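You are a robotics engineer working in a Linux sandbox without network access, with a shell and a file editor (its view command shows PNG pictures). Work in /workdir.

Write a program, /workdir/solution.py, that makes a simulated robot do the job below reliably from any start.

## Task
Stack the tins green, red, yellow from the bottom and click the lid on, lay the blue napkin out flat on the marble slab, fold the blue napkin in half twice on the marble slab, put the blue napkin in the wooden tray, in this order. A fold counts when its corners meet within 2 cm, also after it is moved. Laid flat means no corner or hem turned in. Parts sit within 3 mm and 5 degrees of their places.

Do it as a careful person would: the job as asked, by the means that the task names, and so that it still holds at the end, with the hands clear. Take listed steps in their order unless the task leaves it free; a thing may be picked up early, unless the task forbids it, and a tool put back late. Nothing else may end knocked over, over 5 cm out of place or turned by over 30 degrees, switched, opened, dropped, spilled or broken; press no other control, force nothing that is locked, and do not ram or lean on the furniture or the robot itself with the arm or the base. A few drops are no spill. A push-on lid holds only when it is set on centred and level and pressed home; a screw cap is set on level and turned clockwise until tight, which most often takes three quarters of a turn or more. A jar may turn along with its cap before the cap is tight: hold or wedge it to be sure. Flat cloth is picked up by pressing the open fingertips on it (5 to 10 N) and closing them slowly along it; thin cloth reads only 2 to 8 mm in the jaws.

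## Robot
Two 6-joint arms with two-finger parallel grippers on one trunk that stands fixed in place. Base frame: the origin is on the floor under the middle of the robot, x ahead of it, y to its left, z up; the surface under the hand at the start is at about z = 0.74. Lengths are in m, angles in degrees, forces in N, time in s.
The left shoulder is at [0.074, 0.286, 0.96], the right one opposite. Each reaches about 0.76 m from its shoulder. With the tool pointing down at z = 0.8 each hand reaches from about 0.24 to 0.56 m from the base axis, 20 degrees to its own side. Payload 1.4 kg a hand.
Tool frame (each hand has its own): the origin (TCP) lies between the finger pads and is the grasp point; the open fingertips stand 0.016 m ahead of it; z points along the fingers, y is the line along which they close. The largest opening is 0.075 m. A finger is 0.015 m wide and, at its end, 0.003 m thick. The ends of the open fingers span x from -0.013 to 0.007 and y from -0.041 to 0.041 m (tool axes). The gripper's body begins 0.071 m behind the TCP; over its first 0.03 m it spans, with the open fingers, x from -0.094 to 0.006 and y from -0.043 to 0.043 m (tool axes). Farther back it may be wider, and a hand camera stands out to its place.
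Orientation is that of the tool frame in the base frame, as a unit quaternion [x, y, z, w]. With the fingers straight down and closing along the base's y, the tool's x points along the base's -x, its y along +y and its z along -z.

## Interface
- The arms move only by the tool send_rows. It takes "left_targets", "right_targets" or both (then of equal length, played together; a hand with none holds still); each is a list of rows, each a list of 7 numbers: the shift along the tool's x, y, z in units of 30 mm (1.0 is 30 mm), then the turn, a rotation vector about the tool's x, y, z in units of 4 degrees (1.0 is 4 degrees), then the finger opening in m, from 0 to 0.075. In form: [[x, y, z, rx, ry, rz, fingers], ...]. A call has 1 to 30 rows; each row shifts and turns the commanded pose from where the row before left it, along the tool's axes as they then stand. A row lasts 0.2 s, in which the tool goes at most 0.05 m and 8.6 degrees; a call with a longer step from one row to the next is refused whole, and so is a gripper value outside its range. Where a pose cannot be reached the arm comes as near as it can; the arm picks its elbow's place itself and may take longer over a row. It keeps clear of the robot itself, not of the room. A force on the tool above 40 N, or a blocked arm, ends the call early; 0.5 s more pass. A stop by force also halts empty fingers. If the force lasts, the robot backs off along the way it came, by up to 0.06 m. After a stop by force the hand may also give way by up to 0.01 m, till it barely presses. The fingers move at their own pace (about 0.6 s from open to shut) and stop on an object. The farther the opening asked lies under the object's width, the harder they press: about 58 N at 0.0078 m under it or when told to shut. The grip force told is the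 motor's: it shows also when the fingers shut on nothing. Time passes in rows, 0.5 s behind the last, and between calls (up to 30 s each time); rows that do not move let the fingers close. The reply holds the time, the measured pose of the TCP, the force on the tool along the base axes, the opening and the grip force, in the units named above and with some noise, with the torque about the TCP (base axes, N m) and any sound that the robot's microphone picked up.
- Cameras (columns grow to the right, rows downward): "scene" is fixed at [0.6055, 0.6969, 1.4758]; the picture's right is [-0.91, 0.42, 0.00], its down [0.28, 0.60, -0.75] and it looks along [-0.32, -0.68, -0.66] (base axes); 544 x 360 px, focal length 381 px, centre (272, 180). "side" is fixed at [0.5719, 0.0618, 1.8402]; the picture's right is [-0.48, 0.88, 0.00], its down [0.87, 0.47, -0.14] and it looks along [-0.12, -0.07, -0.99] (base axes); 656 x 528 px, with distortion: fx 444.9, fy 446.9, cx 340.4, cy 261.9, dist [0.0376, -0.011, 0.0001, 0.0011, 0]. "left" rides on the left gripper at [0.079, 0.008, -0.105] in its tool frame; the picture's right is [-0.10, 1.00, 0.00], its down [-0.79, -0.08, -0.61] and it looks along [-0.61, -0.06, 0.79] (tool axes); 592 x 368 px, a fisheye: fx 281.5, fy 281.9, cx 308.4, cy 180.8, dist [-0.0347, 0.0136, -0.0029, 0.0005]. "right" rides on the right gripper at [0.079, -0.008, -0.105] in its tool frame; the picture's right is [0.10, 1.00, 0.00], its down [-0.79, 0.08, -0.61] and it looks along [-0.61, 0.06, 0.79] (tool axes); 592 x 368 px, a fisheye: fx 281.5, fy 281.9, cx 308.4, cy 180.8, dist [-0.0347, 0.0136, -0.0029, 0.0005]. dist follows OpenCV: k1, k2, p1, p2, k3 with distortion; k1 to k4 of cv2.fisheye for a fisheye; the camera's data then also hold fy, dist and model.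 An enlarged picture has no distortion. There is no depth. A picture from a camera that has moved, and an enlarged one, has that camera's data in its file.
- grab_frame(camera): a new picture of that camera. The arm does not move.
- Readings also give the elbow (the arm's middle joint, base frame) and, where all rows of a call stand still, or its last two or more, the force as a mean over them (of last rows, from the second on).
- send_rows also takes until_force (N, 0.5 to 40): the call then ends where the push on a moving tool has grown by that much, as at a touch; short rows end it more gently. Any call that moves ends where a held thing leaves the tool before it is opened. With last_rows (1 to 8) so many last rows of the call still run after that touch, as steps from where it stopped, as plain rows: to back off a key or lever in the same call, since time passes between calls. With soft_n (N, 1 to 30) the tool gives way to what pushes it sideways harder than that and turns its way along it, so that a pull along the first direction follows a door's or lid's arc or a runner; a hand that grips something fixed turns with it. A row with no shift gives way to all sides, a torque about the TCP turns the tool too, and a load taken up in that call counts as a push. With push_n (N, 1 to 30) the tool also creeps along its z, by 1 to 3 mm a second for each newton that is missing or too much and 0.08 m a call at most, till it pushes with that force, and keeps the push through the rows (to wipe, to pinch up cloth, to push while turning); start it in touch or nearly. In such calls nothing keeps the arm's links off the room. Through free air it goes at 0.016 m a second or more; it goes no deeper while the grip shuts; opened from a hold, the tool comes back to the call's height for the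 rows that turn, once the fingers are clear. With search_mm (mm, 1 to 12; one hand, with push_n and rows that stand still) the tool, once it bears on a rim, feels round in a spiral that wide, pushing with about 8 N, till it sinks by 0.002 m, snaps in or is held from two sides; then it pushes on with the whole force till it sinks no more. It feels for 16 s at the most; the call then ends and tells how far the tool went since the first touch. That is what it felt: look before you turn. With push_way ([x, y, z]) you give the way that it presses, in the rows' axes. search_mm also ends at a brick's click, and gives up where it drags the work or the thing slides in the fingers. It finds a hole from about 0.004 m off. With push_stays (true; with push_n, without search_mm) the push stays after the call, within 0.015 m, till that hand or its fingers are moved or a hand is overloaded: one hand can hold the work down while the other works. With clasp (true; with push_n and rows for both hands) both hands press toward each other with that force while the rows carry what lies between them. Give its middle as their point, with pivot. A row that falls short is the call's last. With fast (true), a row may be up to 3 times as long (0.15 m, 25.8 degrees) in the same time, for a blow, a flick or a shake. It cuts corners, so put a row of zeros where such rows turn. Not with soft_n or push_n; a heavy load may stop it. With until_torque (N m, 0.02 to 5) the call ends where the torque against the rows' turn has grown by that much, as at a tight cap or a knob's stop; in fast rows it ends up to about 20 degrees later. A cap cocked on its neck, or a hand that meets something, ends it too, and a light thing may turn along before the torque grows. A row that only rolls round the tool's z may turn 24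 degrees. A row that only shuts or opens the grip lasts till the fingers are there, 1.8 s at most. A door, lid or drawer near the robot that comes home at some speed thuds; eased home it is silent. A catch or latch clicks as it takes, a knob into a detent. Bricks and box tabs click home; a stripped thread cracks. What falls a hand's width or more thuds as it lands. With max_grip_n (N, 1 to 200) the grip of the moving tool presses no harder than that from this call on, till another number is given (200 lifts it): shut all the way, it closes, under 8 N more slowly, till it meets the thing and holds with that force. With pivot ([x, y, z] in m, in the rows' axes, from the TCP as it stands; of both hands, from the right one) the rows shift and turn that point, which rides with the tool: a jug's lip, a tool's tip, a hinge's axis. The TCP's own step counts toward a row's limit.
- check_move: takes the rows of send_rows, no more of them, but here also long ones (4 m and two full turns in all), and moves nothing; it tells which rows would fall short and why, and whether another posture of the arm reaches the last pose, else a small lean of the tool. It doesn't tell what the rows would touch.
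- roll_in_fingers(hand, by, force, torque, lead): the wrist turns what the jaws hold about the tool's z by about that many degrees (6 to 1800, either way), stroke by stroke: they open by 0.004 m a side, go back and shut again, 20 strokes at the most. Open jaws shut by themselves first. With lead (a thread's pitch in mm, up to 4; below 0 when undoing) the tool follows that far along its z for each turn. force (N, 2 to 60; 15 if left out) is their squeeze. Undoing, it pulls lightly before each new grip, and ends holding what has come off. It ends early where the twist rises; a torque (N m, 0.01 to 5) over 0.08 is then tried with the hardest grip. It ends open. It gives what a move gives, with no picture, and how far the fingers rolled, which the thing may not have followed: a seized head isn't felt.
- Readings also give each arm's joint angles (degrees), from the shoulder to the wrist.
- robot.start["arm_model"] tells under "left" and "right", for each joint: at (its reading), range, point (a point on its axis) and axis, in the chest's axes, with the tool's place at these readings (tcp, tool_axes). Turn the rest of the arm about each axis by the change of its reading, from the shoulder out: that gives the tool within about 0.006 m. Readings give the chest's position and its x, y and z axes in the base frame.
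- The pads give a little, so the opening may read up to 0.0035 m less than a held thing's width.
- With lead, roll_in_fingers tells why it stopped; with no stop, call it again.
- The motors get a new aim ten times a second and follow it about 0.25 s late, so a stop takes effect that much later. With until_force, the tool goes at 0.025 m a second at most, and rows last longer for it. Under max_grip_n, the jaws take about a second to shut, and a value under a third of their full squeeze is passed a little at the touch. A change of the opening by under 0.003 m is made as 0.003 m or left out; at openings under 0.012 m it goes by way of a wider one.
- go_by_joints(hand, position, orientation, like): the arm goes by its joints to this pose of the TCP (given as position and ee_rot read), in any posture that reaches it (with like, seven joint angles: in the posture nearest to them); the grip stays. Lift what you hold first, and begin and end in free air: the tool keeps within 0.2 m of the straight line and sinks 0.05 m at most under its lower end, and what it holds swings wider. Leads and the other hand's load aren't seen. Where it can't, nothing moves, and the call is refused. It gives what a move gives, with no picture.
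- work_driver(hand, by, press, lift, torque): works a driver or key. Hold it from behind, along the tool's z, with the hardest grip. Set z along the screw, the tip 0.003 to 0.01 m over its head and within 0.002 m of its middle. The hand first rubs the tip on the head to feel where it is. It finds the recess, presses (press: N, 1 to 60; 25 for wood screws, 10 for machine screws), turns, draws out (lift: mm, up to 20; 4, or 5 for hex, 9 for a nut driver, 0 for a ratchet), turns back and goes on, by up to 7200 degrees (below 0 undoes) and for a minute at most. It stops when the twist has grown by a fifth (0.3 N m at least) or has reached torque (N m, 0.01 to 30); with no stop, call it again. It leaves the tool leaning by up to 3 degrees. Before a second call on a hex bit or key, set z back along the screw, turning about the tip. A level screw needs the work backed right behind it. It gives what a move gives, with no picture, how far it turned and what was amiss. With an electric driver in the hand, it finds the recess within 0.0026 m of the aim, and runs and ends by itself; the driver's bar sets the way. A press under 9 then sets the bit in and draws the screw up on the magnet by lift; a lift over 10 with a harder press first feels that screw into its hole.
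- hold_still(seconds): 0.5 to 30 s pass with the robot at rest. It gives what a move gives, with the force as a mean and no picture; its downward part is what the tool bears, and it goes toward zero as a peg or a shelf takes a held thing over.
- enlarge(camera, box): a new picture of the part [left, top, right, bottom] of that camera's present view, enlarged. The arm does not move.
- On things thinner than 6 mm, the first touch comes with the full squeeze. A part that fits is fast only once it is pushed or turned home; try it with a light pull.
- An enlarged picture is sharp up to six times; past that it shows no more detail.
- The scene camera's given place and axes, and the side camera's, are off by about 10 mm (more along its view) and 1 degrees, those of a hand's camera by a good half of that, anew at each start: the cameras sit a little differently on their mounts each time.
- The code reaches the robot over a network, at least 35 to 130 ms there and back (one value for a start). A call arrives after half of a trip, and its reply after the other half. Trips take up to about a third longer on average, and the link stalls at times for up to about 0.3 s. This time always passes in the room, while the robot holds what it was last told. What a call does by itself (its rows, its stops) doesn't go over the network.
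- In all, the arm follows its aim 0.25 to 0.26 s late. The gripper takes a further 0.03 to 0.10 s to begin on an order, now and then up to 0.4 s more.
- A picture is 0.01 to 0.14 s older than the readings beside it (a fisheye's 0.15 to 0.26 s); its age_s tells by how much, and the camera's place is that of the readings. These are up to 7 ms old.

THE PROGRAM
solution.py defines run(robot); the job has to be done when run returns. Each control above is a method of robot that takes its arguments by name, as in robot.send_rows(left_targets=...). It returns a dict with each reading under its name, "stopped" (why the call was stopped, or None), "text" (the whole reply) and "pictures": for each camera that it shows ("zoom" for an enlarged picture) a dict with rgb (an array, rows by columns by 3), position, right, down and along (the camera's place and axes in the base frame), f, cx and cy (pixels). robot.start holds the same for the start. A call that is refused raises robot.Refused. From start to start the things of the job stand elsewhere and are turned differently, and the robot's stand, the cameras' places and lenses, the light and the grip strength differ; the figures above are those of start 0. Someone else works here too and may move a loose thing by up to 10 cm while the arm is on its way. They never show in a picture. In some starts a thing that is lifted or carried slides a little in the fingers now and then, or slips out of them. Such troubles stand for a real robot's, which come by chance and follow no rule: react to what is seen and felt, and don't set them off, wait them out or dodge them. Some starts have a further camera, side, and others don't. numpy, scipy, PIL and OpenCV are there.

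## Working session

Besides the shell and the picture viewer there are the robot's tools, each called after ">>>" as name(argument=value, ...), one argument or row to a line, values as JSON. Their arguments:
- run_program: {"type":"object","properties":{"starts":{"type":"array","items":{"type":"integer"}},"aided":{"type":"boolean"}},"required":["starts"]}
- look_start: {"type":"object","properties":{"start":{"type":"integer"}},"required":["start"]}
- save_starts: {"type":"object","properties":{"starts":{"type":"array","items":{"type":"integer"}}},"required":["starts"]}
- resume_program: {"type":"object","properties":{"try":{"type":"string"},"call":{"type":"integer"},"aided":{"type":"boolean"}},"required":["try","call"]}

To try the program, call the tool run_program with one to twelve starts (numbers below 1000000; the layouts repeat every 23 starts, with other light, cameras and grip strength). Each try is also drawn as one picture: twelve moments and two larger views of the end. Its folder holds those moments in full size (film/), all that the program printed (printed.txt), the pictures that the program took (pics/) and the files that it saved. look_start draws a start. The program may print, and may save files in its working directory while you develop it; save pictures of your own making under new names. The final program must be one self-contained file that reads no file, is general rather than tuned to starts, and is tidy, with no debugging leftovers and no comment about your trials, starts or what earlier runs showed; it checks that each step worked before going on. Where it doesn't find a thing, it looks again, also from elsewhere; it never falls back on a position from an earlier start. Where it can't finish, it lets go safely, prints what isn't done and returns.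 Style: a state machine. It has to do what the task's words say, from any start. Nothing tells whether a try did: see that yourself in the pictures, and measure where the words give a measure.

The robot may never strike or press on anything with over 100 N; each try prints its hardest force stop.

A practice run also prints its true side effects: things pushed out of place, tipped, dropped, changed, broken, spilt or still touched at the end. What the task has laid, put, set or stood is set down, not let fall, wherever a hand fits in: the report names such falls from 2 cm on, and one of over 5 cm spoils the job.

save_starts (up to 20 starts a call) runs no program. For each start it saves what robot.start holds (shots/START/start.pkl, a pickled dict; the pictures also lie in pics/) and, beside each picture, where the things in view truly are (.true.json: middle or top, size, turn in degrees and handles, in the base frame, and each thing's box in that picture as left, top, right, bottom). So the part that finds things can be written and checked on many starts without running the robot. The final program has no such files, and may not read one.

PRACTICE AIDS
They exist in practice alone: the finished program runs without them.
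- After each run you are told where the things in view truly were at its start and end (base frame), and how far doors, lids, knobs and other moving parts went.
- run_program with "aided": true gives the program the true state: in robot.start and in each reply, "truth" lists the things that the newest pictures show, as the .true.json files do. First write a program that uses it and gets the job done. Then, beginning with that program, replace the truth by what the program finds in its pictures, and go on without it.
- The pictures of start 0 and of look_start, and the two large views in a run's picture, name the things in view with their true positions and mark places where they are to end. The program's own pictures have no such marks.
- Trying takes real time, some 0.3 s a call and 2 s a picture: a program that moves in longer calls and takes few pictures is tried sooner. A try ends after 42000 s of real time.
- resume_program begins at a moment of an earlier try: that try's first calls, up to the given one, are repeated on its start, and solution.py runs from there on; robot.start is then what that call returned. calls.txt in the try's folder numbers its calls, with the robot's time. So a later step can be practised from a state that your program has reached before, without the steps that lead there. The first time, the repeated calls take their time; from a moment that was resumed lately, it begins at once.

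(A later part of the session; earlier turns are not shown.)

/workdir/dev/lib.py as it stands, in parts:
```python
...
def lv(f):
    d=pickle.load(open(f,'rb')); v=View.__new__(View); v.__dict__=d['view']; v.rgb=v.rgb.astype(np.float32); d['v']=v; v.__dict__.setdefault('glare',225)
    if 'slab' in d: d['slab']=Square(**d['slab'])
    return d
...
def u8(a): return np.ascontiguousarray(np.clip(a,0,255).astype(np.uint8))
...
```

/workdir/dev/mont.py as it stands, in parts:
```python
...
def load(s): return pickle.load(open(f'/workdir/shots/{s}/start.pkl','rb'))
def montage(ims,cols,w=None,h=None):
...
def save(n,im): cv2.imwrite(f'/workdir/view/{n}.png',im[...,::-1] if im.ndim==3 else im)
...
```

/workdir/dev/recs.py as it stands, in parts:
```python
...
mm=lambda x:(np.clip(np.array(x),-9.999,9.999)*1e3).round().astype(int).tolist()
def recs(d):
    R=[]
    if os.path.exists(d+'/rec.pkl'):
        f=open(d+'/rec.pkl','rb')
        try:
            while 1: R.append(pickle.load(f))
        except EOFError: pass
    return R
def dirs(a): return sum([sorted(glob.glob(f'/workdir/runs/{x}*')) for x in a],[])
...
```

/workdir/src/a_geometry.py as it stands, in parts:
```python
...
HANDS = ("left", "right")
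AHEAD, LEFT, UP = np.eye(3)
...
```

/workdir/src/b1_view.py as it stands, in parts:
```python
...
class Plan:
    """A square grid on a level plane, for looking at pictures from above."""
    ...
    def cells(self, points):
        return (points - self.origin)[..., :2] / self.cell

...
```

```bash
cd /workdir && for d in runs/225_*; do echo $d; grep -h "NOTE hang\|NOTE landed\|NOTE result\|NOTE flat" $d/log.txt | sed 's/^\[\([0-9]*\) [^]]*\] NOTE/\1/; s/low .*//; s/ at .*//; s/, / /g' | grep -v "hang [BCD]" | cut -c1-150; done
```

```text
runs/225_start117
408 flat sides [305 309 313 313] [312 313 310 317] diag [446 430] [445 441] z [1 9 2 2] top 9 open 0.98 share 1.033
449 flat sides [298 309 311 311] [304 312 306 316] diag [441 427] [440 436] z [1 8 2 3] top 11 open 0.96 share 1.021
544 flat sides [307 310 314 317] [320 308 311 321] diag [449 433] [444 446] z [1 13 3 2] top 13 open 0.99 share 1.047
578 hang A left [17 0 2] right [18 6 14] 
584 landed A est 4 9999 left [3 0 8] right [-10 4 12] 
595 landed D est 4 9999 left [3 -1 8] right [-10 4 13] 
607 landed B est 4 9999 left [0 -2 8] right [-11 3 13] 
620 landed C est 2 9999 left [4 -2 8] right [-1 4 12] 
629 landed real est 4 9999 left [4 -4 8] right [-11 1 12] 
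638 landed real est 4 9999 left [5 -5 8] right [-11 1 13] 
647 landed real est 4 9999 left [4 -4 8] right [-8 1 13] 
656 landed real est 4 9999 left [5 -5 8] right [-12 0 13] 
665 landed real est 4 9999 left [4 -5 8] right [-11 1 13] 
694 result left [4 -5 8] right [-12 1 13] top 14 est 1 sides [155 312 158 314]
1090 flat sides [309 312 308 313] [316 314 306 318] diag [441 437] [444 443] z [9 9 1 2] top 10 open 0.98 share 1.037
1171 flat sides [299 309 307 309] [306 312 306 315] diag [434 432] [437 439] z [8 10 1 2] top 11 open 0.95 share 1.013
1282 flat sides [306 312 310 313] [312 314 309 319] diag [441 436] [445 442] z [9 9 1 2] top 9 open 0.98 share 1.039
1320 hang A left [-1 0 6] right [34 -11 4] 
1326 landed A est 7 3 left [4 -5 -2] right [6 -1 10] 
1339 landed C est 15 7 left [9 -9 -5] right [13 -1 7] 
1350 landed D est 8 4 left [3 -6 -2] right [3 -2 12] 
1362 landed B est 7 5 left [4 -4 -1] right [9 -1 10] 
1371 landed real est 8 4 left [1 -6 0] right [7 -1 12] 
1392 result left [1 -5 -1] right [2 -1 12] top 22 est 4 sides [143 315 150 311]
runs/225_start119
607 flat sides [313 314 299 310] [315 319 302 311] diag [432 442] [436 446] z [13 1 1 1] top 13 open 0.97 share 1.034
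640 flat sides [300 314 297 310] [302 314 301 324] diag [426 438] [438 440] z [13 1 1 1] top 13 open 0.95 share 1.02
669 landed real est 5 9999 left [9 -10 0] right [14 -22 2] 
678 landed real est 5 9999 left [6 -9 1] right [15 -22 1] 
687 landed real est 5 9999 left [5 -8 1] right [20 -20 4] 
696 landed real est 5 9999 left [2 -7 1] right [21 -20 4] 
705 landed real est 4 9999 left [2 -8 1] right [18 -22 4] 
731 result left [1 -7 0] right [16 -19 4] top 15 est 2 sides [157 312 151 314]
1172 flat sides [312 302 298 310] [312 316 314 309] diag [424 439] [441 443] z [1 1 13 3] top 13 open 0.97 share 1.037
1201 landed real est 10 9 left [-10 -19 9] right [-15 -7 -1] 
1210 landed real est 10 8 left [-10 -19 9] right [-12 -6 -1] 
1219 landed real est 10 9 left [-11 -20 9] right [-12 -7 -1] 
1245 result left [-10 -20 9] right [-14 -7 -1] top 22 est 10 sides [152 321 151 315]
runs/225_start122
820 flat sides [307 307 311 302] [307 304 311 308] diag [433 435] [437 432] z [7 1 1 1] top 11 open 0.95 share 1.007
855 landed real est 9999 9999 left [-9 -7 -8] right [-21 -16 1] 
864 landed real est 9999 9999 left [-8 -8 -10] right [-14 -20 2] 
873 landed real est 9999 9999 left [-7 -8 -10] right [-16 -19 2] 
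882 landed real est 9999 9999 left [-7 -8 -11] right [-16 -19 1] 
891 landed real est 9999 9999 left [-8 -9 -10] right [-15 -19 1] 
913 result left [-10 -10 -10] right [-16 -19 0] top 17 est 16 sides [153 321 151 317]
runs/225_start123
411 flat sides [316 317 312 309] [314 317 315 309] diag [444 443] [444 443] z [1 1 1 1] top 6 open 0.98 share 1.043
493 flat sides [314 317 308 312] [314 316 313 308] diag [443 442] [443 442] z [1 1 1 1] top 7 open 0.99 share 1.041
525 flat sides [309 314 293 313] [309 314 298 313] diag [436 433] [438 434] z [2 1 1 1] top 11 open 0.94 share 1.012
556 hang A left [-1 5 5] right [37 6 -2] 
562 landed A est 5 13 left [-6 5 0] right [8 7 5] 
573 landed D est 4 13 left [-2 2 0] right [5 4 4] 
585 landed B est 6 9999 left [-7 3 0] right [4 6 3] 
597 landed C est 4 9 left [-2 2 0] right [17 6 2] 
606 landed real est 5 9999 left [-5 3 0] right [5 5 4] 
615 landed real est 6 0 left [-6 3 0] right [6 6 4] 
637 result left [-20 8 -1] right [6 6 4] top 20 est 18 sides [159 320 157 314]
778 flat sides [315 316 310 310] [316 317 314 312] diag [441 444] [442 448] z [1 1 5 6] top 9 open 0.99 share 1.048
859 flat sides [316 316 304 309] [317 316 305 312] diag [440 440] [441 443] z [1 1 5 6] top 9 open 0.98 share 1.039
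940 flat sides [309 315 307 313] [310 314 312 313] diag [439 441] [438 445] z [1 1 6 6] top 8 open 0.98 share 1.031
1020 flat sides [314 316 304 307] [316 316 306 309] diag [440 438] [442 439] z [1 1 6 6] top 10 open 0.97 share 1.027
1108 flat sides [311 315 310 315] [313 316 310 313] diag [442 443] [445 440] z [1 1 6 4] top 7 open 0.98 share 1.035
1206 flat sides [308 315 308 307] [310 316 310 310] diag [438 438] [440 441] z [3 1 5 7] top 10 open 0.97 share 1.036
1233 landed real est 3 23 left [10 4 1] right [33 -2 -11] 
1242 landed real est 6 26 left [-6 5 3] right [27 0 -11] 
1251 landed real est 5 9999 left [-5 4 4] right [11 0 -5] 
1260 landed real est 6 27 left [-6 4 3] right [23 0 -9] 
1269 landed real est 5 9999 left [-4 3 4] right [14 0 -5] 
1287 result left [-11 4 2] right [7 0 0] top 21 est 8 sides [154 316 150 328]
runs/225_start124
567 flat sides [312 312 311 305] [311 311 311 307] diag [434 443] [436 441] z [1 1 10 1] top 11 open 0.97 share 1.025
608 hang A left [20 -17 8] right [-5 -22 23] 
614 landed A est 9999 17 left [-2 -11 4] right [-16 -17 -3] 
625 landed D est 9999 15 left [-2 -11 4] right [-14 -16 -3] 
637 landed B est 9999 15 left [-3 -11 4] right [-14 -16 -2] 
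649 landed C est 9999 2 left [7 -13 13] right [10 -13 -1] 
658 landed real est 9999 14 left [-5 -11 2] right [-14 -16 -2] 
667 landed real est 9999 15 left [-6 -10 2] right [-14 -16 -2] 
676 landed real est 9999 12 left [-7 -9 2] right [-11 -13 -1] 
685 landed real est 21 4 left [-6 -4 2] right [-5 -7 2] 
694 landed real est 25 5 left [-6 -4 2] right [-6 -7 1] 
718 result left [-5 -7 2] right [-13 -11 1] top 24 est 12 sides [140 314 152 310]
1050 flat sides [310 305 297 299] [311 306 307 296] diag [416 440] [423 440] z [1 1 16 12] top 16 open 0.94 share 1.0
1085 landed real est 9999 7 left [-26 -6 19] right [-9 -5 0] 
1094 landed real est 9999 5 left [-33 0 20] right [1 1 0] 
1103 landed real est 9999 9999 left [-36 4 18] right [5 2 0] 
1112 landed real est 9999 9999 left [-38 5 18] right [6 4 0] 
1121 landed real est 9999 9 left [-39 7 19] right [10 6 -1] 
1146 result left [-35 -3 20] right [-7 -2 1] top 24 est 22 sides [148 313 159 301]
1499 flat sides [311 312 309 306] [311 314 308 310] diag [435 441] [435 443] z [1 1 1 3] top 10 open 0.97 share 1.03
1532 hang A left [7 -8 0] right [-2 -17 9] 
1538 landed A est 8 7 left [2 -8 3] right [-5 -15 -2] 
1550 landed C est 9999 1 left [9 -11 1] right [11 -9 -3] 
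1562 landed B est 9999 5 left [1 -9 3] right [-6 -10 -1] 
1573 landed D est 9999 5 left [3 -11 3] right [-4 -11 -1] 
1582 landed real est 9999 5 left [3 -11 3] right [-4 -11 -1] 
1591 landed real est 9999 5 left [4 -12 3] right [-4 -12 -1] 
1600 landed real est 9999 5 left [5 -11 3] right [-4 -12 -1] 
1609 landed real est 9999 5 left [4 -11 3] right [-4 -12 -1] 
1618 landed real est 9999 5 left [5 -11 3] right [-4 -12 -1] 
1638 result left [5 -11 3] right [-9 -13 -2] top 21 est 10 sides [146 324 151 310]
runs/225_start126
526 flat sides [311 315 311 301] [312 312 316 317] diag [438 437] [444 446] z [12 1 1 13] top 13 open 0.97 share 1.042
556 hang A left [16 7 -6] right [7 -7 8] 
562 landed A est 6 9999 left [12 -4 0] right [-1 -3 1] 
574 landed B est 6 5 left [10 -3 2] right [-2 -3 1] 
585 landed D est 7 3 left [10 -3 2] right [-2 -3 1] 
597 landed C est 12 12 left [19 13 1] right [1 -3 0] 
606 landed real est 9999 9999 left [10 -3 0] right [-3 -3 1] 
615 landed real est 9999 9999 left [12 -2 1] right [-2 -2 1] 
624 landed real est 9999 9999 left [11 -4 1] right [-4 -3 2] 
633 landed real est 9999 7 left [11 -4 0] right [-5 -4 2] 
642 landed real est 9999 7 left [11 -3 1] right [-5 -3 2] 
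660 result left [7 -2 0] right [-6 -3 2] top 12 est 4 sides [155 315 156 318]
1142 flat sides [310 309 304 306] [311 314 315 314] diag [432 437] [444 443] z [10 2 11 8] top 11 open 0.99 share 1.041
runs/225_start127
368 flat sides [308 305 313 308] [308 309 312 312] diag [433 440] [439 438] z [3 1 1 1] top 13 open 0.95 share 1.012
409 landed real est 4 9999 left [-1 -1 1] right [15 2 0] 
418 landed real est 8 9 left [-7 -12 -1] right [12 -1 0] 
440 result left [-5 -2 0] right [7 -1 0] top 13 est 4 sides [156 314 155 315]
908 flat sides [304 314 311 298] [304 314 316 316] diag [433 434] [441 442] z [14 12 3 2] top 14 open 0.97 share 1.033
941 landed real est 9999 21 left [19 -12 -3] right [-19 -17 4] 
950 landed real est 13 22 left [15 -13 -1] right [-20 -18 4] 
959 landed real est 9999 22 left [15 -13 -1] right [-21 -17 4] 
968 landed real est 13 24 left [16 -14 -1] right [-22 -18 2] 
977 landed real est 10 0 left [17 -12 -2] right [-19 -17 4] 
999 result left [5 -9 0] right [-15 -11 4] top 19 est 10 sides [153 310 145 311]
runs/225_start129
706 flat sides [312 314 315 317] [312 315 314 321] diag [445 445] [443 448] z [1 1 1 1] top 7 open 0.98 share 1.056
743 landed real est 9999 9999 left [16 -4 -3] right [-1 -2 0] 
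752 landed real est 9999 9999 left [15 -5 -3] right [-2 -3 0] 
761 landed real est 9999 9999 left [16 -5 -3] right [-2 -3 0] 
770 landed real est 9999 9999 left [16 -7 -3] right [-5 -4 0] 
779 landed real est 9999 9999 left [17 -7 -3] right [-7 -5 0] 
808 result left [11 -6 0] right [-7 -4 0] top 15 est 9 sides [153 322 160 305]
runs/225_start132
595 flat sides [313 312 315 317] [318 310 311 312] diag [448 441] [440 444] z [1 5 1 1] top 13 open 0.98 share 1.037
641 flat sides [298 309 311 316] [304 313 314 315] diag [441 432] [443 439] z [1 5 1 1] top 14 open 0.96 share 1.028
672 hang A left [1 -8 5] right [20 4 19] 
678 landed A est 1 22 left [-1 -5 1] right [-17 0 -1] 
690 landed B est 23 28 left [-18 0 -1] right [-20 9 -3] 
runs/225_start133
584 flat sides [302 311 312 308] [304 308 312 310] diag [432 440] [434 438] z [2 1 1 5] top 12 open 0.96 share 1.023
613 landed real est 27 9999 left [16 2 -2] right [20 -2 -7] 
622 landed real est 26 31 left [18 3 -3] right [25 -1 -3] 
631 landed real est 3 30 left [16 1 0] right [24 -2 -2] 
640 landed real est 1 9999 left [9 3 2] right [23 -1 -6] 
649 landed real est 3 22 left [14 1 0] right [21 -3 0] 
671 result left [5 -2 4] right [7 -5 7] top 14 est 3 sides [153 310 151 320]
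1366 flat sides [312 314 306 306] [313 316 307 311] diag [430 445] [433 448] z [5 1 1 1] top 11 open 0.95 share 1.002
1398 hang A left [0 -11 3] right [16 -13 9] 
1404 landed A est 11 1 left [6 -11 -2] right [-1 -14 0] 
1417 landed C est 11 9999 left [7 -13 -4] right [7 -11 0] 
1429 landed B est 11 9999 left [9 -12 -4] right [2 -13 0] 
1440 landed D est 8 9999 left [16 -8 -1] right [11 -15 0] 
1449 landed real est 11 9999 left [9 -10 -4] right [5 -12 0] 
1458 landed real est 11 9999 left [11 -11 -3] right [5 -13 0] 
1467 landed real est 12 9999 left [10 -12 -4] right [2 -14 0] 
1476 landed real est 9 9999 left [11 -9 -2] right [13 -11 0] 
1485 landed real est 8 9999 left [7 -7 -3] right [18 -8 0] 
1507 result left [2 -7 1] right [-3 -10 0] top 19 est 6 sides [149 320 151 310]
runs/225_start134
runs/225_start135
477 flat sides [311 312 309 304] [315 306 311 308] diag [433 441] [436 440] z [12 8 2 4] top 12 open 0.97 share 1.03
527 landed real est 1 1 left [45 -7 -13] right [3 -10 8] 
552 result left [45 -8 -12] right [-2 -12 8] top 16 est 4 sides [151 300 159 320]
1297 flat sides [312 304 293 312] [313 309 313 316] diag [419 445] [436 450] z [1 1 14 6] top 14 open 0.96 share 1.032
```

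```bash
cd /workdir && for d in runs/225_*; do echo $d; grep -h "NOTE result\|NOTE review\|NOTE bias\|NOTE stop\|NOTE laid\|NOTE final\|NOTE put\|REL \|RESULT fold_twice\|RESULT put" $d/log.txt | sed 's/^\[\([0-9]*\) [^]]*\] */\1 /; s/NOTE //; s/ z \[.*//; s/, / /g; s/ ref .*//; s/ sides.*//' | cut -c1-150; done; grep -h "STATE" runs/225_start117/log.txt | tail -1
```

```text
runs/225_start117
694 result left [4 -5 8] right [-12 1 13] top 14 est 1
783 review [0 -6 0] [[4 -1 1] [0 -4 9]]
783 bias 0.009
790 stop tip [-23 4 38] low [[4 0 1] [1 -4 9]] top [[-19 -7 47] [-18 -4 48]]
797 laid tip [-2 9 12] low [[22 4 1] [19 -1 2]] top [[0 2 24] [0 5 24]]
816 RESULT fold_twice 8.0
816 final tip [36 -86 240] low [[23 3 1] [20 -2 2]] top [[17 -6 15] [24 0 4]]
850 put variant 0
850 REL before [[4 -3 2] [7 -7 4] [0 0 15] [9 -6 1]] max3 18 max2 11
859 REL pinched [[4 -7 2] [7 -10 4] [0 0 14] [10 -10 1]] max3 19 max2 14
871 RESULT put_away 31.0
871 REL after [[14 -19 -2] [18 -20 1] [0 0 7] [19 -23 -4]] max3 32 max2 30
1392 result left [1 -5 -1] right [2 -1 12] top 22 est 4
1498 review [1 -4 0] [[-2 -5 3] [-7 -1 3]]
1498 bias 0.0
1504 stop tip [-32 1 37] low [[-7 -4 2] [-2 -5 1]] top [[-138 99 12] [-26 -8 48]]
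1511 laid tip [-10 7 14] low [[-2 -4 2] [3 -3 0]] top [[-127 107 11] [-7 0 28]]
1525 RESULT fold_twice inf
1525 final tip [80 -2 273] low [[-1 -4 2] [3 -4 1]] top [[-125 109 11] [11 -7 1]]
runs/225_start119
731 result left [1 -7 0] right [16 -19 4] top 15 est 2
817 review [0 4 0] [[-3 3 8] [6 2 7]]
817 bias 0.009
823 stop tip [-24 8 37] low [[8 3 8] [1 3 9]] top [[-27 12 32] [-22 -5 50]]
830 laid tip [-2 10 12] low [[13 1 1] [8 2 2]] top [[-4 14 9] [0 -1 28]]
844 RESULT fold_twice inf
844 final tip [-187 -495 283] low [[13 -1 1] [8 1 2]] top [[-2 9 12] [24 -2 4]]
1245 result left [-10 -20 9] right [-14 -7 -1] top 22 est 10
1319 review [0 3 0] [[-1 3 3] [-24 11 13]]
1319 bias 0.009
1325 stop tip [-24 6 36] low [[-2 3 4] [-22 9 11]] top [[-23 -2 43] [-25 11 48]]
1332 laid tip [-3 7 10] low [[-1 1 0] [-22 9 3]] top [[-1 1 19] [-4 14 22]]
1346 RESULT fold_twice 12.0
1346 final tip [-202 -518 282] low [[-1 1 1] [-22 9 4]] top [[9 0 10] [17 17 11]]
1365 put variant 1
1365 REL before [[15 -20 11] [10 20 4] [0 0 1] [-1 -9 10]] max3 41 max2 40
1374 REL pinched [[14 -20 11] [10 20 4] [0 0 1] [-3 -8 10]] max3 41 max2 40
1386 RESULT put_away 14.0
1386 REL after [[11 -18 6] [12 22 -1] [0 0 -4] [-3 -2 6]] max3 41 max2 40
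runs/225_start122
913 result left [-10 -10 -10] right [-16 -19 0] top 17 est 16
runs/225_start123
637 result left [-20 8 -1] right [6 6 4] top 20 est 18
1287 result left [-11 4 2] right [7 0 0] top 21 est 8
1385 review [0 -1 0] [[27 -4 1] [28 6 4]]
1385 bias 0.009
1392 stop tip [-24 11 37] low [[27 -4 1] [29 5 5]] top [[-23 -5 45] [-22 7 47]]
1399 laid tip [3 10 15] low [[46 -3 1] [46 6 6]] top [[2 -5 26] [4 7 26]]
1422 RESULT fold_twice inf
1422 final tip [-176 -557 276] low [[48 -2 1] [49 7 6]] top [[29 -3 7] [33 3 20]]
runs/225_start124
718 result left [-5 -7 2] right [-13 -11 1] top 24 est 12
1146 result left [-35 -3 20] right [-7 -2 1] top 24 est 22
1638 result left [5 -11 3] right [-9 -13 -2] top 21 est 10
runs/225_start126
660 result left [7 -2 0] right [-6 -3 2] top 12 est 4
742 review [0 -1 0] [[-1 -3 1] [-4 -10 1]]
742 bias 0.0
749 stop tip [-33 7 37] low [[-1 -3 1] [-4 -9 1]] top [[-33 11 38] [-29 -3 55]]
756 laid tip [-9 8 11] low [[13 -3 1] [12 -9 1]] top [[-9 13 12] [-9 1 31]]
770 RESULT fold_twice inf
770 final tip [-191 -597 279] low [[12 -4 0] [11 -10 1]] top [[10 1 16] [33 3 6]]
runs/225_start127
440 result left [-5 -2 0] right [7 -1 0] top 13 est 4
511 review [0 0 0] [[-3 -4 2] [0 -8 1]]
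511 bias 0.009
517 stop tip [-26 7 38] low [[0 -8 1] [-3 -4 2]] top [[-24 -6 52] [-24 3 52]]
524 laid tip [0 11 12] low [[9 -6 2] [9 -2 2]] top [[0 0 28] [-1 9 27]]
538 RESULT fold_twice 11.0
538 final tip [-196 -661 280] low [[3 -9 1] [4 -5 2]] top [[26 -2 3] [21 7 7]]
557 put variant 1
557 REL before [[5 -23 3] [4 -1 2] [0 0 1] [14 -18 7]] max3 24 max2 24
566 REL pinched [[6 -23 2] [4 -1 2] [0 0 1] [15 -15 7]] max3 24 max2 24
582 RESULT put_away 12.0
582 REL after [[7 -17 -3] [3 -1 -3] [0 0 -3] [17 -10 2]] max3 20 max2 20
999 result left [5 -9 0] right [-15 -11 4] top 19 est 10
1078 review [0 1 0] [[-2 -6 10] [7 0 11]]
1078 bias 0.0
1085 stop tip [-35 6 36] low [[-2 -6 10] [7 0 11]] top [[-36 -10 38] [-34 2 52]]
1092 laid tip [-9 11 16] low [[9 -3 5] [18 0 6]] top [[-12 -3 21] [-9 9 34]]
1110 RESULT fold_twice 17.0
1110 final tip [-198 -661 282] low [[11 -5 7] [20 0 8]] top [[11 -6 8] [26 13 1]]
1129 put variant 1
1129 REL before [[-13 6 8] [-16 15 7] [0 0 1] [-17 16 8]] max3 24 max2 23
1139 REL pinched [[-12 6 7] [-15 16 6] [0 0 1] [-16 19 6]] max3 25 max2 25
1155 RESULT put_away 18.0
1155 REL after [[-12 0 2] [-14 10 2] [0 0 -3] [-17 19 1]] max3 26 max2 25
runs/225_start129
808 result left [11 -6 0] right [-7 -4 0] top 15 est 9
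898 review [0 -2 0] [[-7 -2 4] [-1 9 4]]
898 bias 0.0
905 stop tip [-34 3 36] low [[1 10 4] [-5 -1 5]] top [[-31 -8 45] [-30 -5 47]]
912 laid tip [-12 6 10] low [[19 15 1] [16 3 1]] top [[-11 -3 22] [-10 0 23]]
926 RESULT fold_twice 16.0
926 final tip [49 -4 252] low [[19 14 1] [16 3 1]] top [[6 -11 8] [14 -6 6]]
948 put variant 0
948 REL before [[-12 13 8] [10 -4 1] [0 0 2] [-8 3 6]] max3 29 max2 28
957 REL pinched [[-15 24 2] [9 -5 2] [0 0 2] [-7 6 6]] max3 38 max2 38
969 RESULT put_away inf
969 REL after [[-22 33 -4] [9 -3 -4] [0 0 -3] [-5 5 3]] max3 48 max2 48
runs/225_start132
runs/225_start133
671 result left [5 -2 4] right [7 -5 7] top 14 est 3
777 review [0 3 0] [[-3 4 3] [-8 -2 7]]
777 bias 0.009
784 stop tip [-23 5 35] low [[-3 5 3] [-7 -2 8]] top [[-21 5 47] [-18 -4 52]]
791 laid tip [0 9 11] low [[9 8 0] [3 1 1]] top [[0 10 25] [1 2 31]]
807 RESULT fold_twice 3.0
807 final tip [38 -12 263] low [[8 7 1] [4 1 1]] top [[19 5 5] [26 1 1]]
829 put variant 1
829 REL before [[-7 -18 1] [-4 -9 4] [0 0 1] [-6 4 1]] max3 22 max2 22
838 REL pinched [[-6 -18 1] [-3 -3 5] [0 0 1] [-6 4 1]] max3 22 max2 22
850 RESULT put_away inf
850 REL after [[-3 -20 -4] [-1 0 0] [0 0 -4] [-5 4 -4]] max3 24 max2 24
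1507 result left [2 -7 1] right [-3 -10 0] top 19 est 6
runs/225_start134
runs/225_start135
552 result left [45 -8 -12] right [-2 -12 8] top 16 est 4
639 review [0 -12 0] [[-7 -4 4] [2 40 17]]
639 bias 0.009
646 stop tip [-24 8 36] low [[-3 -2 4] [5 42 17]] top [[-23 9 40] [-22 3 55]]
653 laid tip [-1 11 11] low [[9 -2 3] [12 57 9]] top [[0 12 15] [1 10 32]]
679 RESULT fold_twice 16.0
679 final tip [-28 -90 234] low [[10 -7 4] [16 58 5]] top [[3 1 13] [25 -4 8]]
701 put variant 1
701 REL before [[-7 -8 4] [58 -11 5] [0 0 13] [-3 -23 7]] max3 65 max2 65
712 REL pinched [[-5 -11 3] [59 -17 5] [0 0 13] [-3 -25 5]] max3 64 max2 64
732 RESULT put_away inf
732 REL after [[3 -25 -2] [66 -34 1] [0 0 9] [4 -37 -1]] max3 75 max2 75
[1525 2201s 4694r] STATE -> draw_out cpu 75 {'grab': 3, 'go_b': 166, 'send': 3713, 'hold': 544, 'enla': 197}
```

```bash
cd /workdir && for d in runs/224_* runs/225_*; do echo -n "${d#runs/} "; awk '/NOTE flat/{f=1} f&&/shut/{sub(/.*shut /,""); printf "%s ", $0; f=0}' $d/log.txt; echo; done
```

```text
224_start101 [1.4, 1.6] [0.0, 1.7] [1.7, 1.7] 
224_start102 [1.7, 1.2] [1.7, 1.7] [1.7, 1.7] 
224_start103 [1.6, 1.6] [1.2, 2.0] 
224_start105 [1.7, 0.0] [1.7, 0.0] [1.7, 1.7] [1.7, 1.7] [0.0, 0.0] [1.7, 2.0] [1.4, 1.4] 
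224_start108 [1.6, 1.6] [1.6, 1.6] 
224_start109 [1.8, 1.8] [1.4, 1.4] [1.4, 1.4] [0.7, 0.0] [1.8, 1.1] 
224_start110 [1.3, 1.6] [0.0, 0.0] [1.3, 0.0] [1.9, 0.0] [1.6, 1.6] 
224_start92 [1.1, 0.0] [1.5, 2.0] 
224_start93 [1.8, 1.8] 
224_start96 [0.5, 1.4] [1.4, 1.7] [1.4, 1.9] 
224_start97 [1.6, 1.6] [1.6, 2.0] 
224_start99 [1.5, 1.7] [1.7, 1.6] 
225_start117 [0.0, 1.7] [0.0, 1.6] [1.9, 1.7] [0.0, 1.7] [0.0, 1.8] [1.8, 1.7] 
225_start119 [0.0, 0.0] [1.3, 1.8] [1.6, 1.8] 
225_start122 [1.4, 1.7] 
225_start123 [0.0, 0.0] [1.7, 0.0] [1.7, 2.0] [1.2, 0.0] [1.4, 0.0] [1.4, 0.0] [1.7, 0.0] [1.7, 0.0] [1.4, 1.7] 
225_start124 [1.4, 1.8] [1.4, 1.8] [1.4, 1.8] 
225_start126 [6.1, 1.9] [8.7, 1.7] 
225_start127 [1.9, 1.9] [1.7, 1.9] 
225_start129 [1.6, 1.6] 
225_start132 [0.0, 1.6] [2.0, 1.6] 
225_start133 [1.4, 1.8] [1.8, 1.4] 
225_start134 
225_start135 [1.3, 1.5] [1.5, 0.0] 
```

```bash
cd /workdir/dev && cat t_pair.py; cat t_asym.py; cat recs.py; cat mont.py; cat t_ridge.py
```

```text
from recs import *
# history of the two corner pairs (top minus lower; outward from the crease, along the strip) through the folding steps
for d in dirs(sys.argv[1:]):
    R=recs(d); ns=[pickle.load(open(f,'rb')) for f in sorted(glob.glob(d+'/n/*.pkl'))]
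    E=sorted([(r['n'],r['tag'],r['true'],r) for r in R if r['tag'] in('before fold_once','after fold_once','after fold_twice','after line_up','after put_away')]+[(n['n'],n['who'],n['true'],n) for n in ns if n['who'] in('slide_to','draw_out')],key=lambda e:e[0]); o=None
    for n,tag,c,r in E:
        if tag=='before fold_once': o=cdist(r['est'],c).argmin(1); on=False; continue
        if tag=='draw_out': on=False
        if tag=='after fold_once': print('\n'+d.split('start')[1],n,end=' '); on=True; two=False
        if o is None or not on: continue
        c=c[o]
        if tag=='after fold_twice': two=True
        if two and tag=='slide_to': continue
        if two:
            e=r['est']; dg=unit(level(c.mean(0)-e.mean(0))); al=yawed(np.pi/4)@dg; out=yawed(-np.pi/4)@dg; B=np.array([out,al,UP])
            print('|',tag[6:],*[str(mm(B@v)).replace(' ','') for v in(c[2]-c[3],c[1]-c[0],(c[0]+c[1]-c[2]-c[3])/2)],end=' ')
        else:
            al=unit(level(c[2]+c[3]-c[0]-c[1])); B=np.array([np.cross(al,UP),al,UP]); print('|',*[str(mm(B@v)[:2]).replace(' ','') for v in(c[2]-c[3],c[1]-c[0])],end=' ')
from recs import *
ims=[]
for d in dirs(sys.argv[1:]):
    R=recs(d)
    for i,r in enumerate(R):
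        if r['tag']=='before fold_once': bef=r; pin=R[i+1] if i+1<len(R) else None
        if r['tag']!='after fold_once': continue
        o=cdist(bef['est'],bef['true']).argmin(1); c=r['true'][o]; p=pin['true'][o]; b=bef['true'][o]
        for k,h,(f,n) in (2,'left',(2,3)),(4,'right',(1,0)):
            x=lv(f"{d}/v/{pin['n']+k:04d}.pkl"); tip=x['hand'][:3,3]; e=(c[f]-c[n])[0]; inw=-LEFT if h=='left' else LEFT
            P=at_height(tip,x['slab'].centre[2]+0.002)+np.dstack(np.meshgrid(np.arange(-50,50,0.5),np.arange(-20,50,0.5)))/1000@[AHEAD,inw]
            im=u8(x['v'].sample(P)*1.5); cv2.putText(im,f"{d.split('start')[1]}@{pin['n']}{h[0]} e{mm(e)} p{mm((p[f]+p[n]-2*tip)[0])} b{mm((b[f]+b[n]-2*tip)[0])} {x['opening']*1e3:.1f}",(1,11),0,0.38,(255,0,0),1); ims.append((e,im))
ims.sort(key=lambda t:t[0]); save('v',montage([i for _,i in ims],8))
from lib import *
import re
mm=lambda x:(np.clip(np.array(x),-9.999,9.999)*1e3).round().astype(int).tolist()
def recs(d):
    R=[]
    if os.path.exists(d+'/rec.pkl'):
        f=open(d+'/rec.pkl','rb')
        try:
            while 1: R.append(pickle.load(f))
        except EOFError: pass
    return R
def dirs(a): return sum([sorted(glob.glob(f'/workdir/runs/{x}*')) for x in a],[])
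def tcs(x): sl=x['slab']; T=x['truth']; return sl.centre+(np.array(T['blue napkin']['own_corners'])-T['marble slab']['top'])@yawed(sl.yaw).T
import pickle,cv2,numpy as np,sys
def load(s): return pickle.load(open(f'/workdir/shots/{s}/start.pkl','rb'))
def montage(ims,cols,w=None,h=None):
    w=w or max(i.shape[1] for i in ims); h=h or max(i.shape[0] for i in ims)
    rows=(len(ims)+cols-1)//cols
    M=np.zeros((rows*h,cols*w,3),np.uint8)
    for k,i in enumerate(ims):
        if i.ndim==2: i=np.dstack([i]*3)
        s=min(w/i.shape[1],h/i.shape[0])
        if s!=1: i=cv2.resize(i,(int(i.shape[1]*s),int(i.shape[0]*s)),interpolation=cv2.INTER_AREA if s<1 else cv2.INTER_CUBIC)
        M[k//cols*h:k//cols*h+i.shape[0],k%cols*w:k%cols*w+i.shape[1]]=i
    return M
def save(n,im): cv2.imwrite(f'/workdir/view/{n}.png',im[...,::-1] if im.ndim==3 else im)
def label(im,t):
    im=np.ascontiguousarray(im).copy(); cv2.putText(im,str(t),(4,18),0,0.6,(0,0,0),3); cv2.putText(im,str(t),(4,18),0,0.6,(0,255,255),1); return im
if __name__=='__main__':
    save('scenes',montage([label(load(s)['pictures']['scene']['rgb'],s) for s in range(20)],4,480,318))
    print([s for s in range(40) if 'side' not in load(s)['pictures']])
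    save('sides',montage([label(load(s)['pictures']['side']['rgb'],s) for s in range(22) if 'side' in load(s)['pictures']][:16],4,480,386))
from recs import *
bad=[];good=[]
for d in dirs(sys.argv[1:]):
    last={}; on=False
    for l in open(d+'/log.txt'):
        if not l.startswith('['): continue
        n=int(l[1:].split()[0])
        if 'NOTE flat' in l: on=True; cnt={'left':0,'right':0}
        if on and ' stripe ' in l: last[l.split()[-2]]=n; cnt[l.split()[-2]]+=1
        if on and ' shut ' in l:
            on=False; o=eval(l.split('shut')[1])
            for h,w in zip(('left','right'),o):
                x=lv(f'{d}/v/{last[h]:04d}.pkl'); im=cv2.resize(u8(x['v'].rgb),(320,240)); tip=x['hand'][:3,3]
                cv2.putText(im,f"{d.split('start')[1]}@{n} {h} {w} z{(tip[2]-x['slab'].centre[2])*1e3:.1f} x{cnt[h]-1}",(1,14),0,0.5,(255,255,0),1); (bad if w<0.8 else good).append(im)
                print(d.split('start')[1],n,h[0],w,round((tip[2]-x['slab'].centre[2])*1e3,1),np.degrees(x['hand'][2,:2]).round(1),end=' | ')
            print()
save('v',montage(bad+good[1::5][:20-len(bad)],5))
```

```bash
cd /workdir/dev && cat > t_bf.py <<'EOF'
from recs import *
ims=[]
for d in dirs(sys.argv[1:-1]):
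    R=recs(d); ns=[pickle.load(open(f,'rb')) for f in sorted(glob.glob(d+'/n/*.pkl'))]
    for i,r in enumerate(R):
        if r['tag']=='before fold_once': bef=r; pin=R[i+1] if i+1<len(R) else None
        if r['tag']!='after fold_once': continue
        o=cdist(bef['est'],bef['true']).argmin(1); c=r['true'][o]; b=bef['true'][o]; parts=[]
        for rr,t,hx in((bef,b,0.17),(r,c,0.1)):
            n=[x for x in ns if x['n']<=rr['n']][-1]; im=cv2.imdecode(n['im'],1); pl=Plan(n['centre'],0.3,0.001); m=rr['est'].mean(0)
            P=m+np.dstack(np.meshgrid(np.arange(0.18,-0.18,-0.00075),np.arange(hx,-hx,-0.00075)))@[LEFT,AHEAD]
            q=pl.cells(P.reshape(-1,3)).reshape(*P.shape[:2],2).astype(np.float32); im=u8(cv2.remap(im,q[...,0],q[...,1],cv2.INTER_LINEAR)*1.25)
            px=lambda p:(int((0.18-(p-m)[1])/0.00075),int((hx-(p-m)[0])/0.00075))
            for k,p in enumerate(t): cv2.circle(im,px(p),2,(255,0,0) if k in(1,2) else (0,200,0),-1)
            if rr is bef:
                for h in HANDS: cv2.circle(im,px(pin['tips'][h][:3,3]),3,(255,255,0),-1)
            parts.append(im)
        im=np.vstack(parts); cv2.putText(im,f"{d.split('start')[1]}@{bef['n']} L{mm(c[2]-c[3])} R{mm(c[1]-c[0])}",(1,465),0,0.55,(255,0,0),2); ims.append(im)
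k=int(sys.argv[-1]); print(len(ims)); save('v',montage(ims[k:k+8],4))
EOF
python3 t_bf.py 225 0
```

```text
17
```

View /workdir/view/v.png

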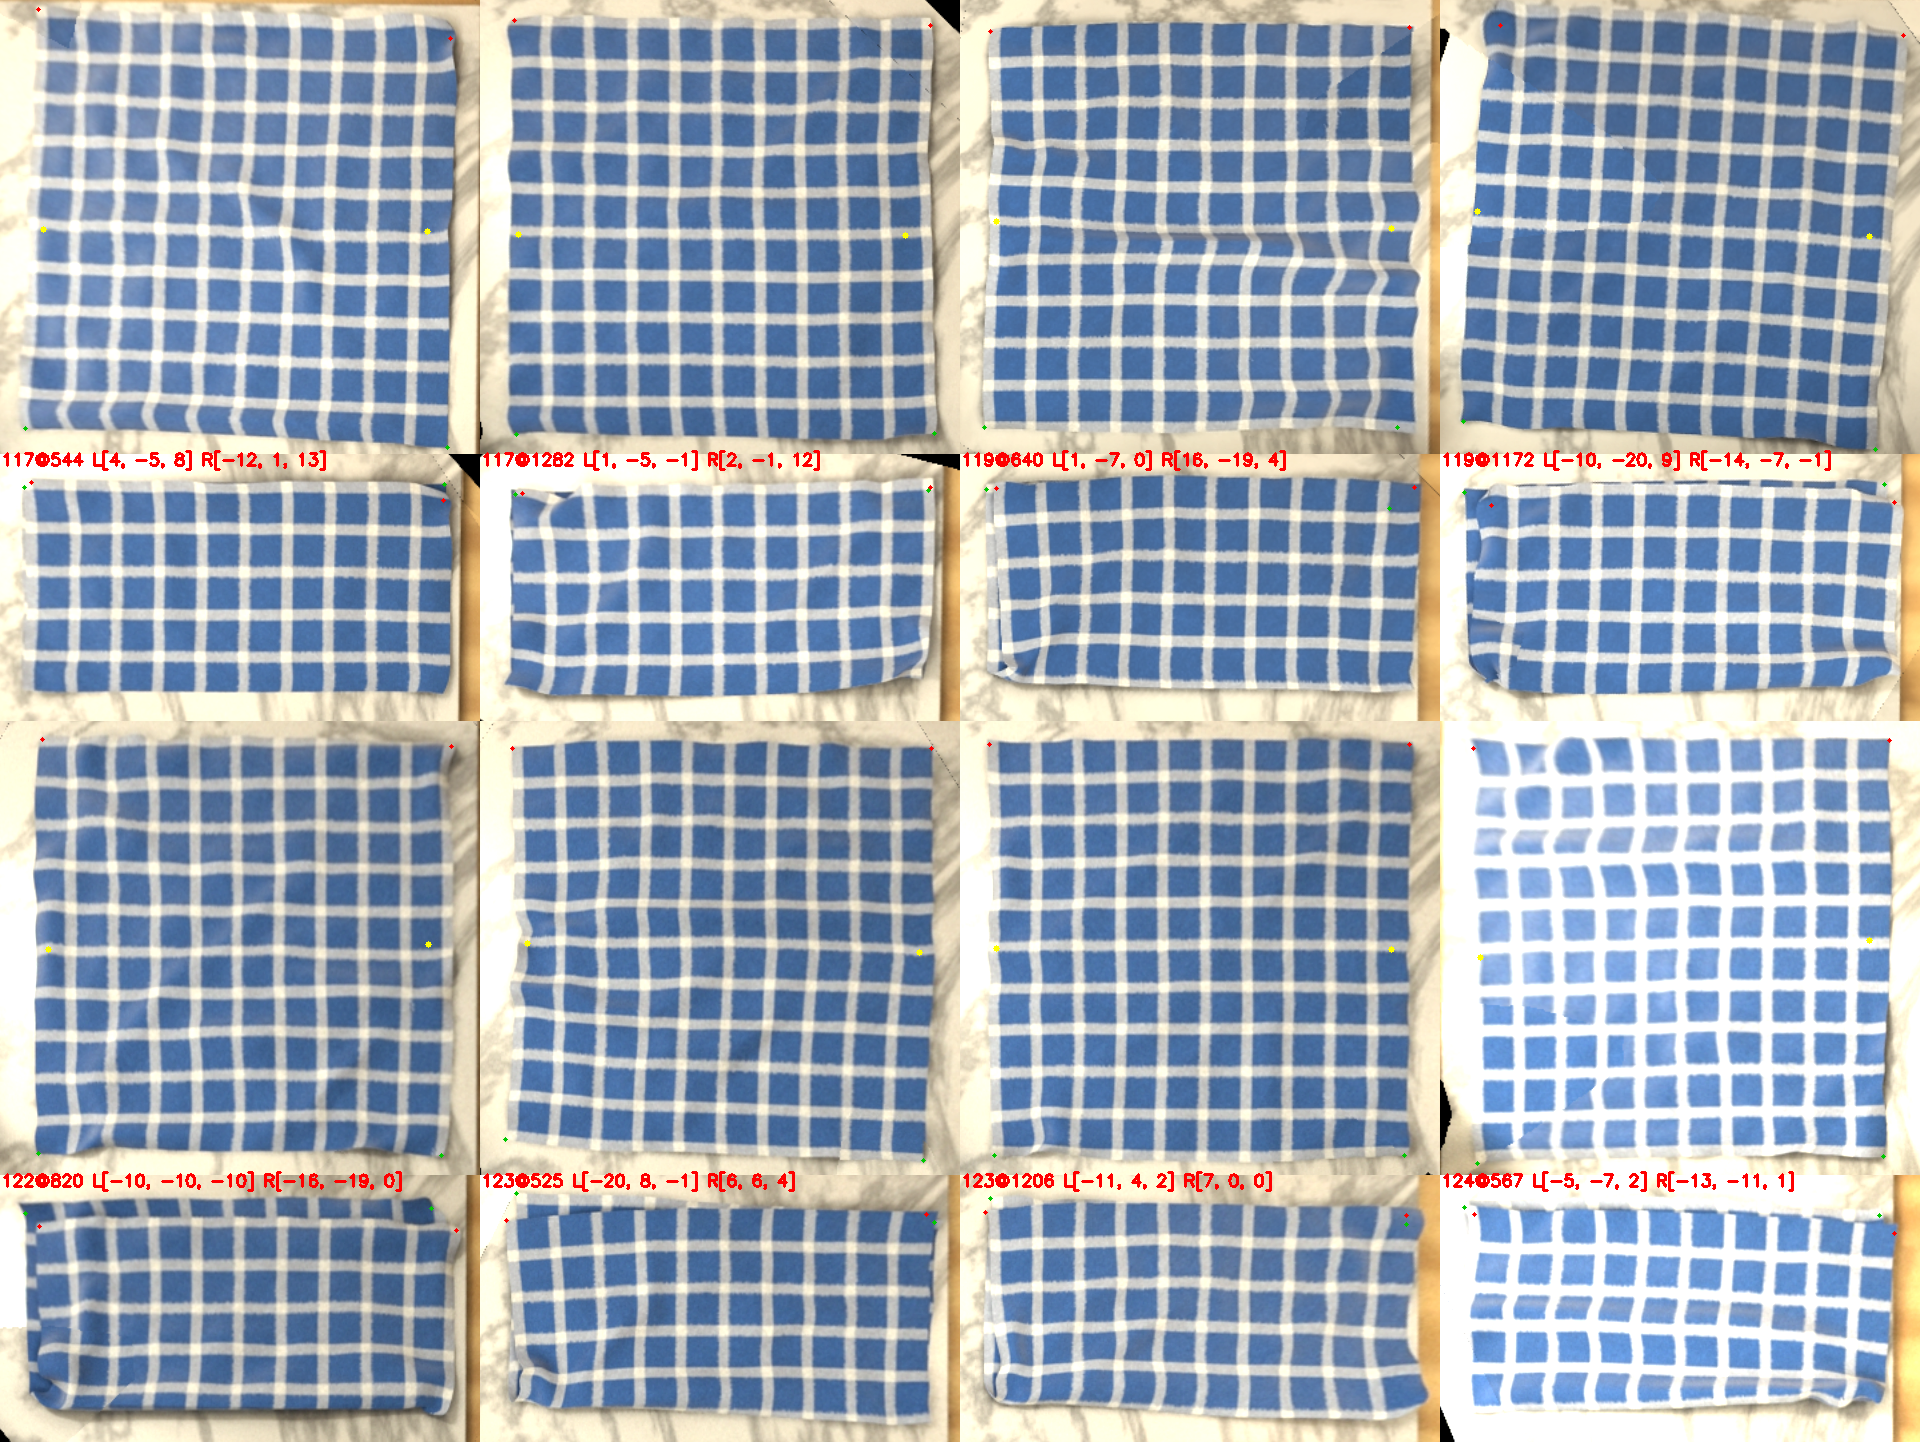

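```bash
cd /workdir && ls exp bak; grep -l "max_grip" -r exp bak src dev runs/*/solution.py 2>/dev/null | head -20; ls runs/225_start117 | head -20; cd dev; python3 - <<'EOF'
from recs import *
ims=[]
for d in dirs(['225']):
    R=recs(d)
    for i,r in enumerate(R):
        if r['tag']=='before fold_once': bef=r; pin=R[i+1] if i+1<len(R) else None
        if r['tag']!='after fold_once': continue
        o=cdist(bef['est'],bef['true']).argmin(1); c=r['true'][o]
        for k,h,(f,n) in (2,'left',(2,3)),(4,'right',(1,0)):
            x=lv(f"{d}/v/{pin['n']+k:04d}.pkl"); im=cv2.resize(u8(x['v'].rgb*1.2),(320,240)); cv2.putText(im,f"{d.split('start')[1]}@{pin['n']}{h[0]} {mm(c[f]-c[n])} {x['opening']*1e3:.1f}",(1,14),0,0.5,(255,0,0),2); ims.append(im)
save('v',montage(ims,6))
EOF
```

```text
bak:
224
225

exp:
c1.py
c2.py
c3.py
c4.py
cal3.py
cal4.py
calib.py
common.py
common2.py
common3.py
common4.py
d1.py
d2.py
d3.py
d4.py
d5.py
d6.py
d7.py
d8.py
e1.py
f1.py
f2.py
f3.py
f4.py
f5.py
film.py
full.py
g.py
g1.py
g2.py
g3.py
g4.py
geom0.py
h.py
i.py
ident.py
j.py
k.py
lib0.py
loop.py
loop1.py
mid.py
p.py
probe.py
s1.py
s2.py
t1.py
two.py
v225.py
view0.py
w1.py
z1.py
z2.py
exp/common3.py
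bak/225/exp/common3.py
runs/038_start7/solution.py
runs/055_start15/solution.py
runs/056_start15/solution.py
runs/057_start15/solution.py
runs/058_start15/solution.py
runs/059_start15/solution.py
runs/060_start15/solution.py
runs/061_start15/solution.py
runs/062_start15/solution.py
runs/063_start15/solution.py
runs/064_start15/solution.py
calls.txt
ck
film
film.png
log.txt
n
pics
printed.txt
rec.pkl
solution.py
v
```

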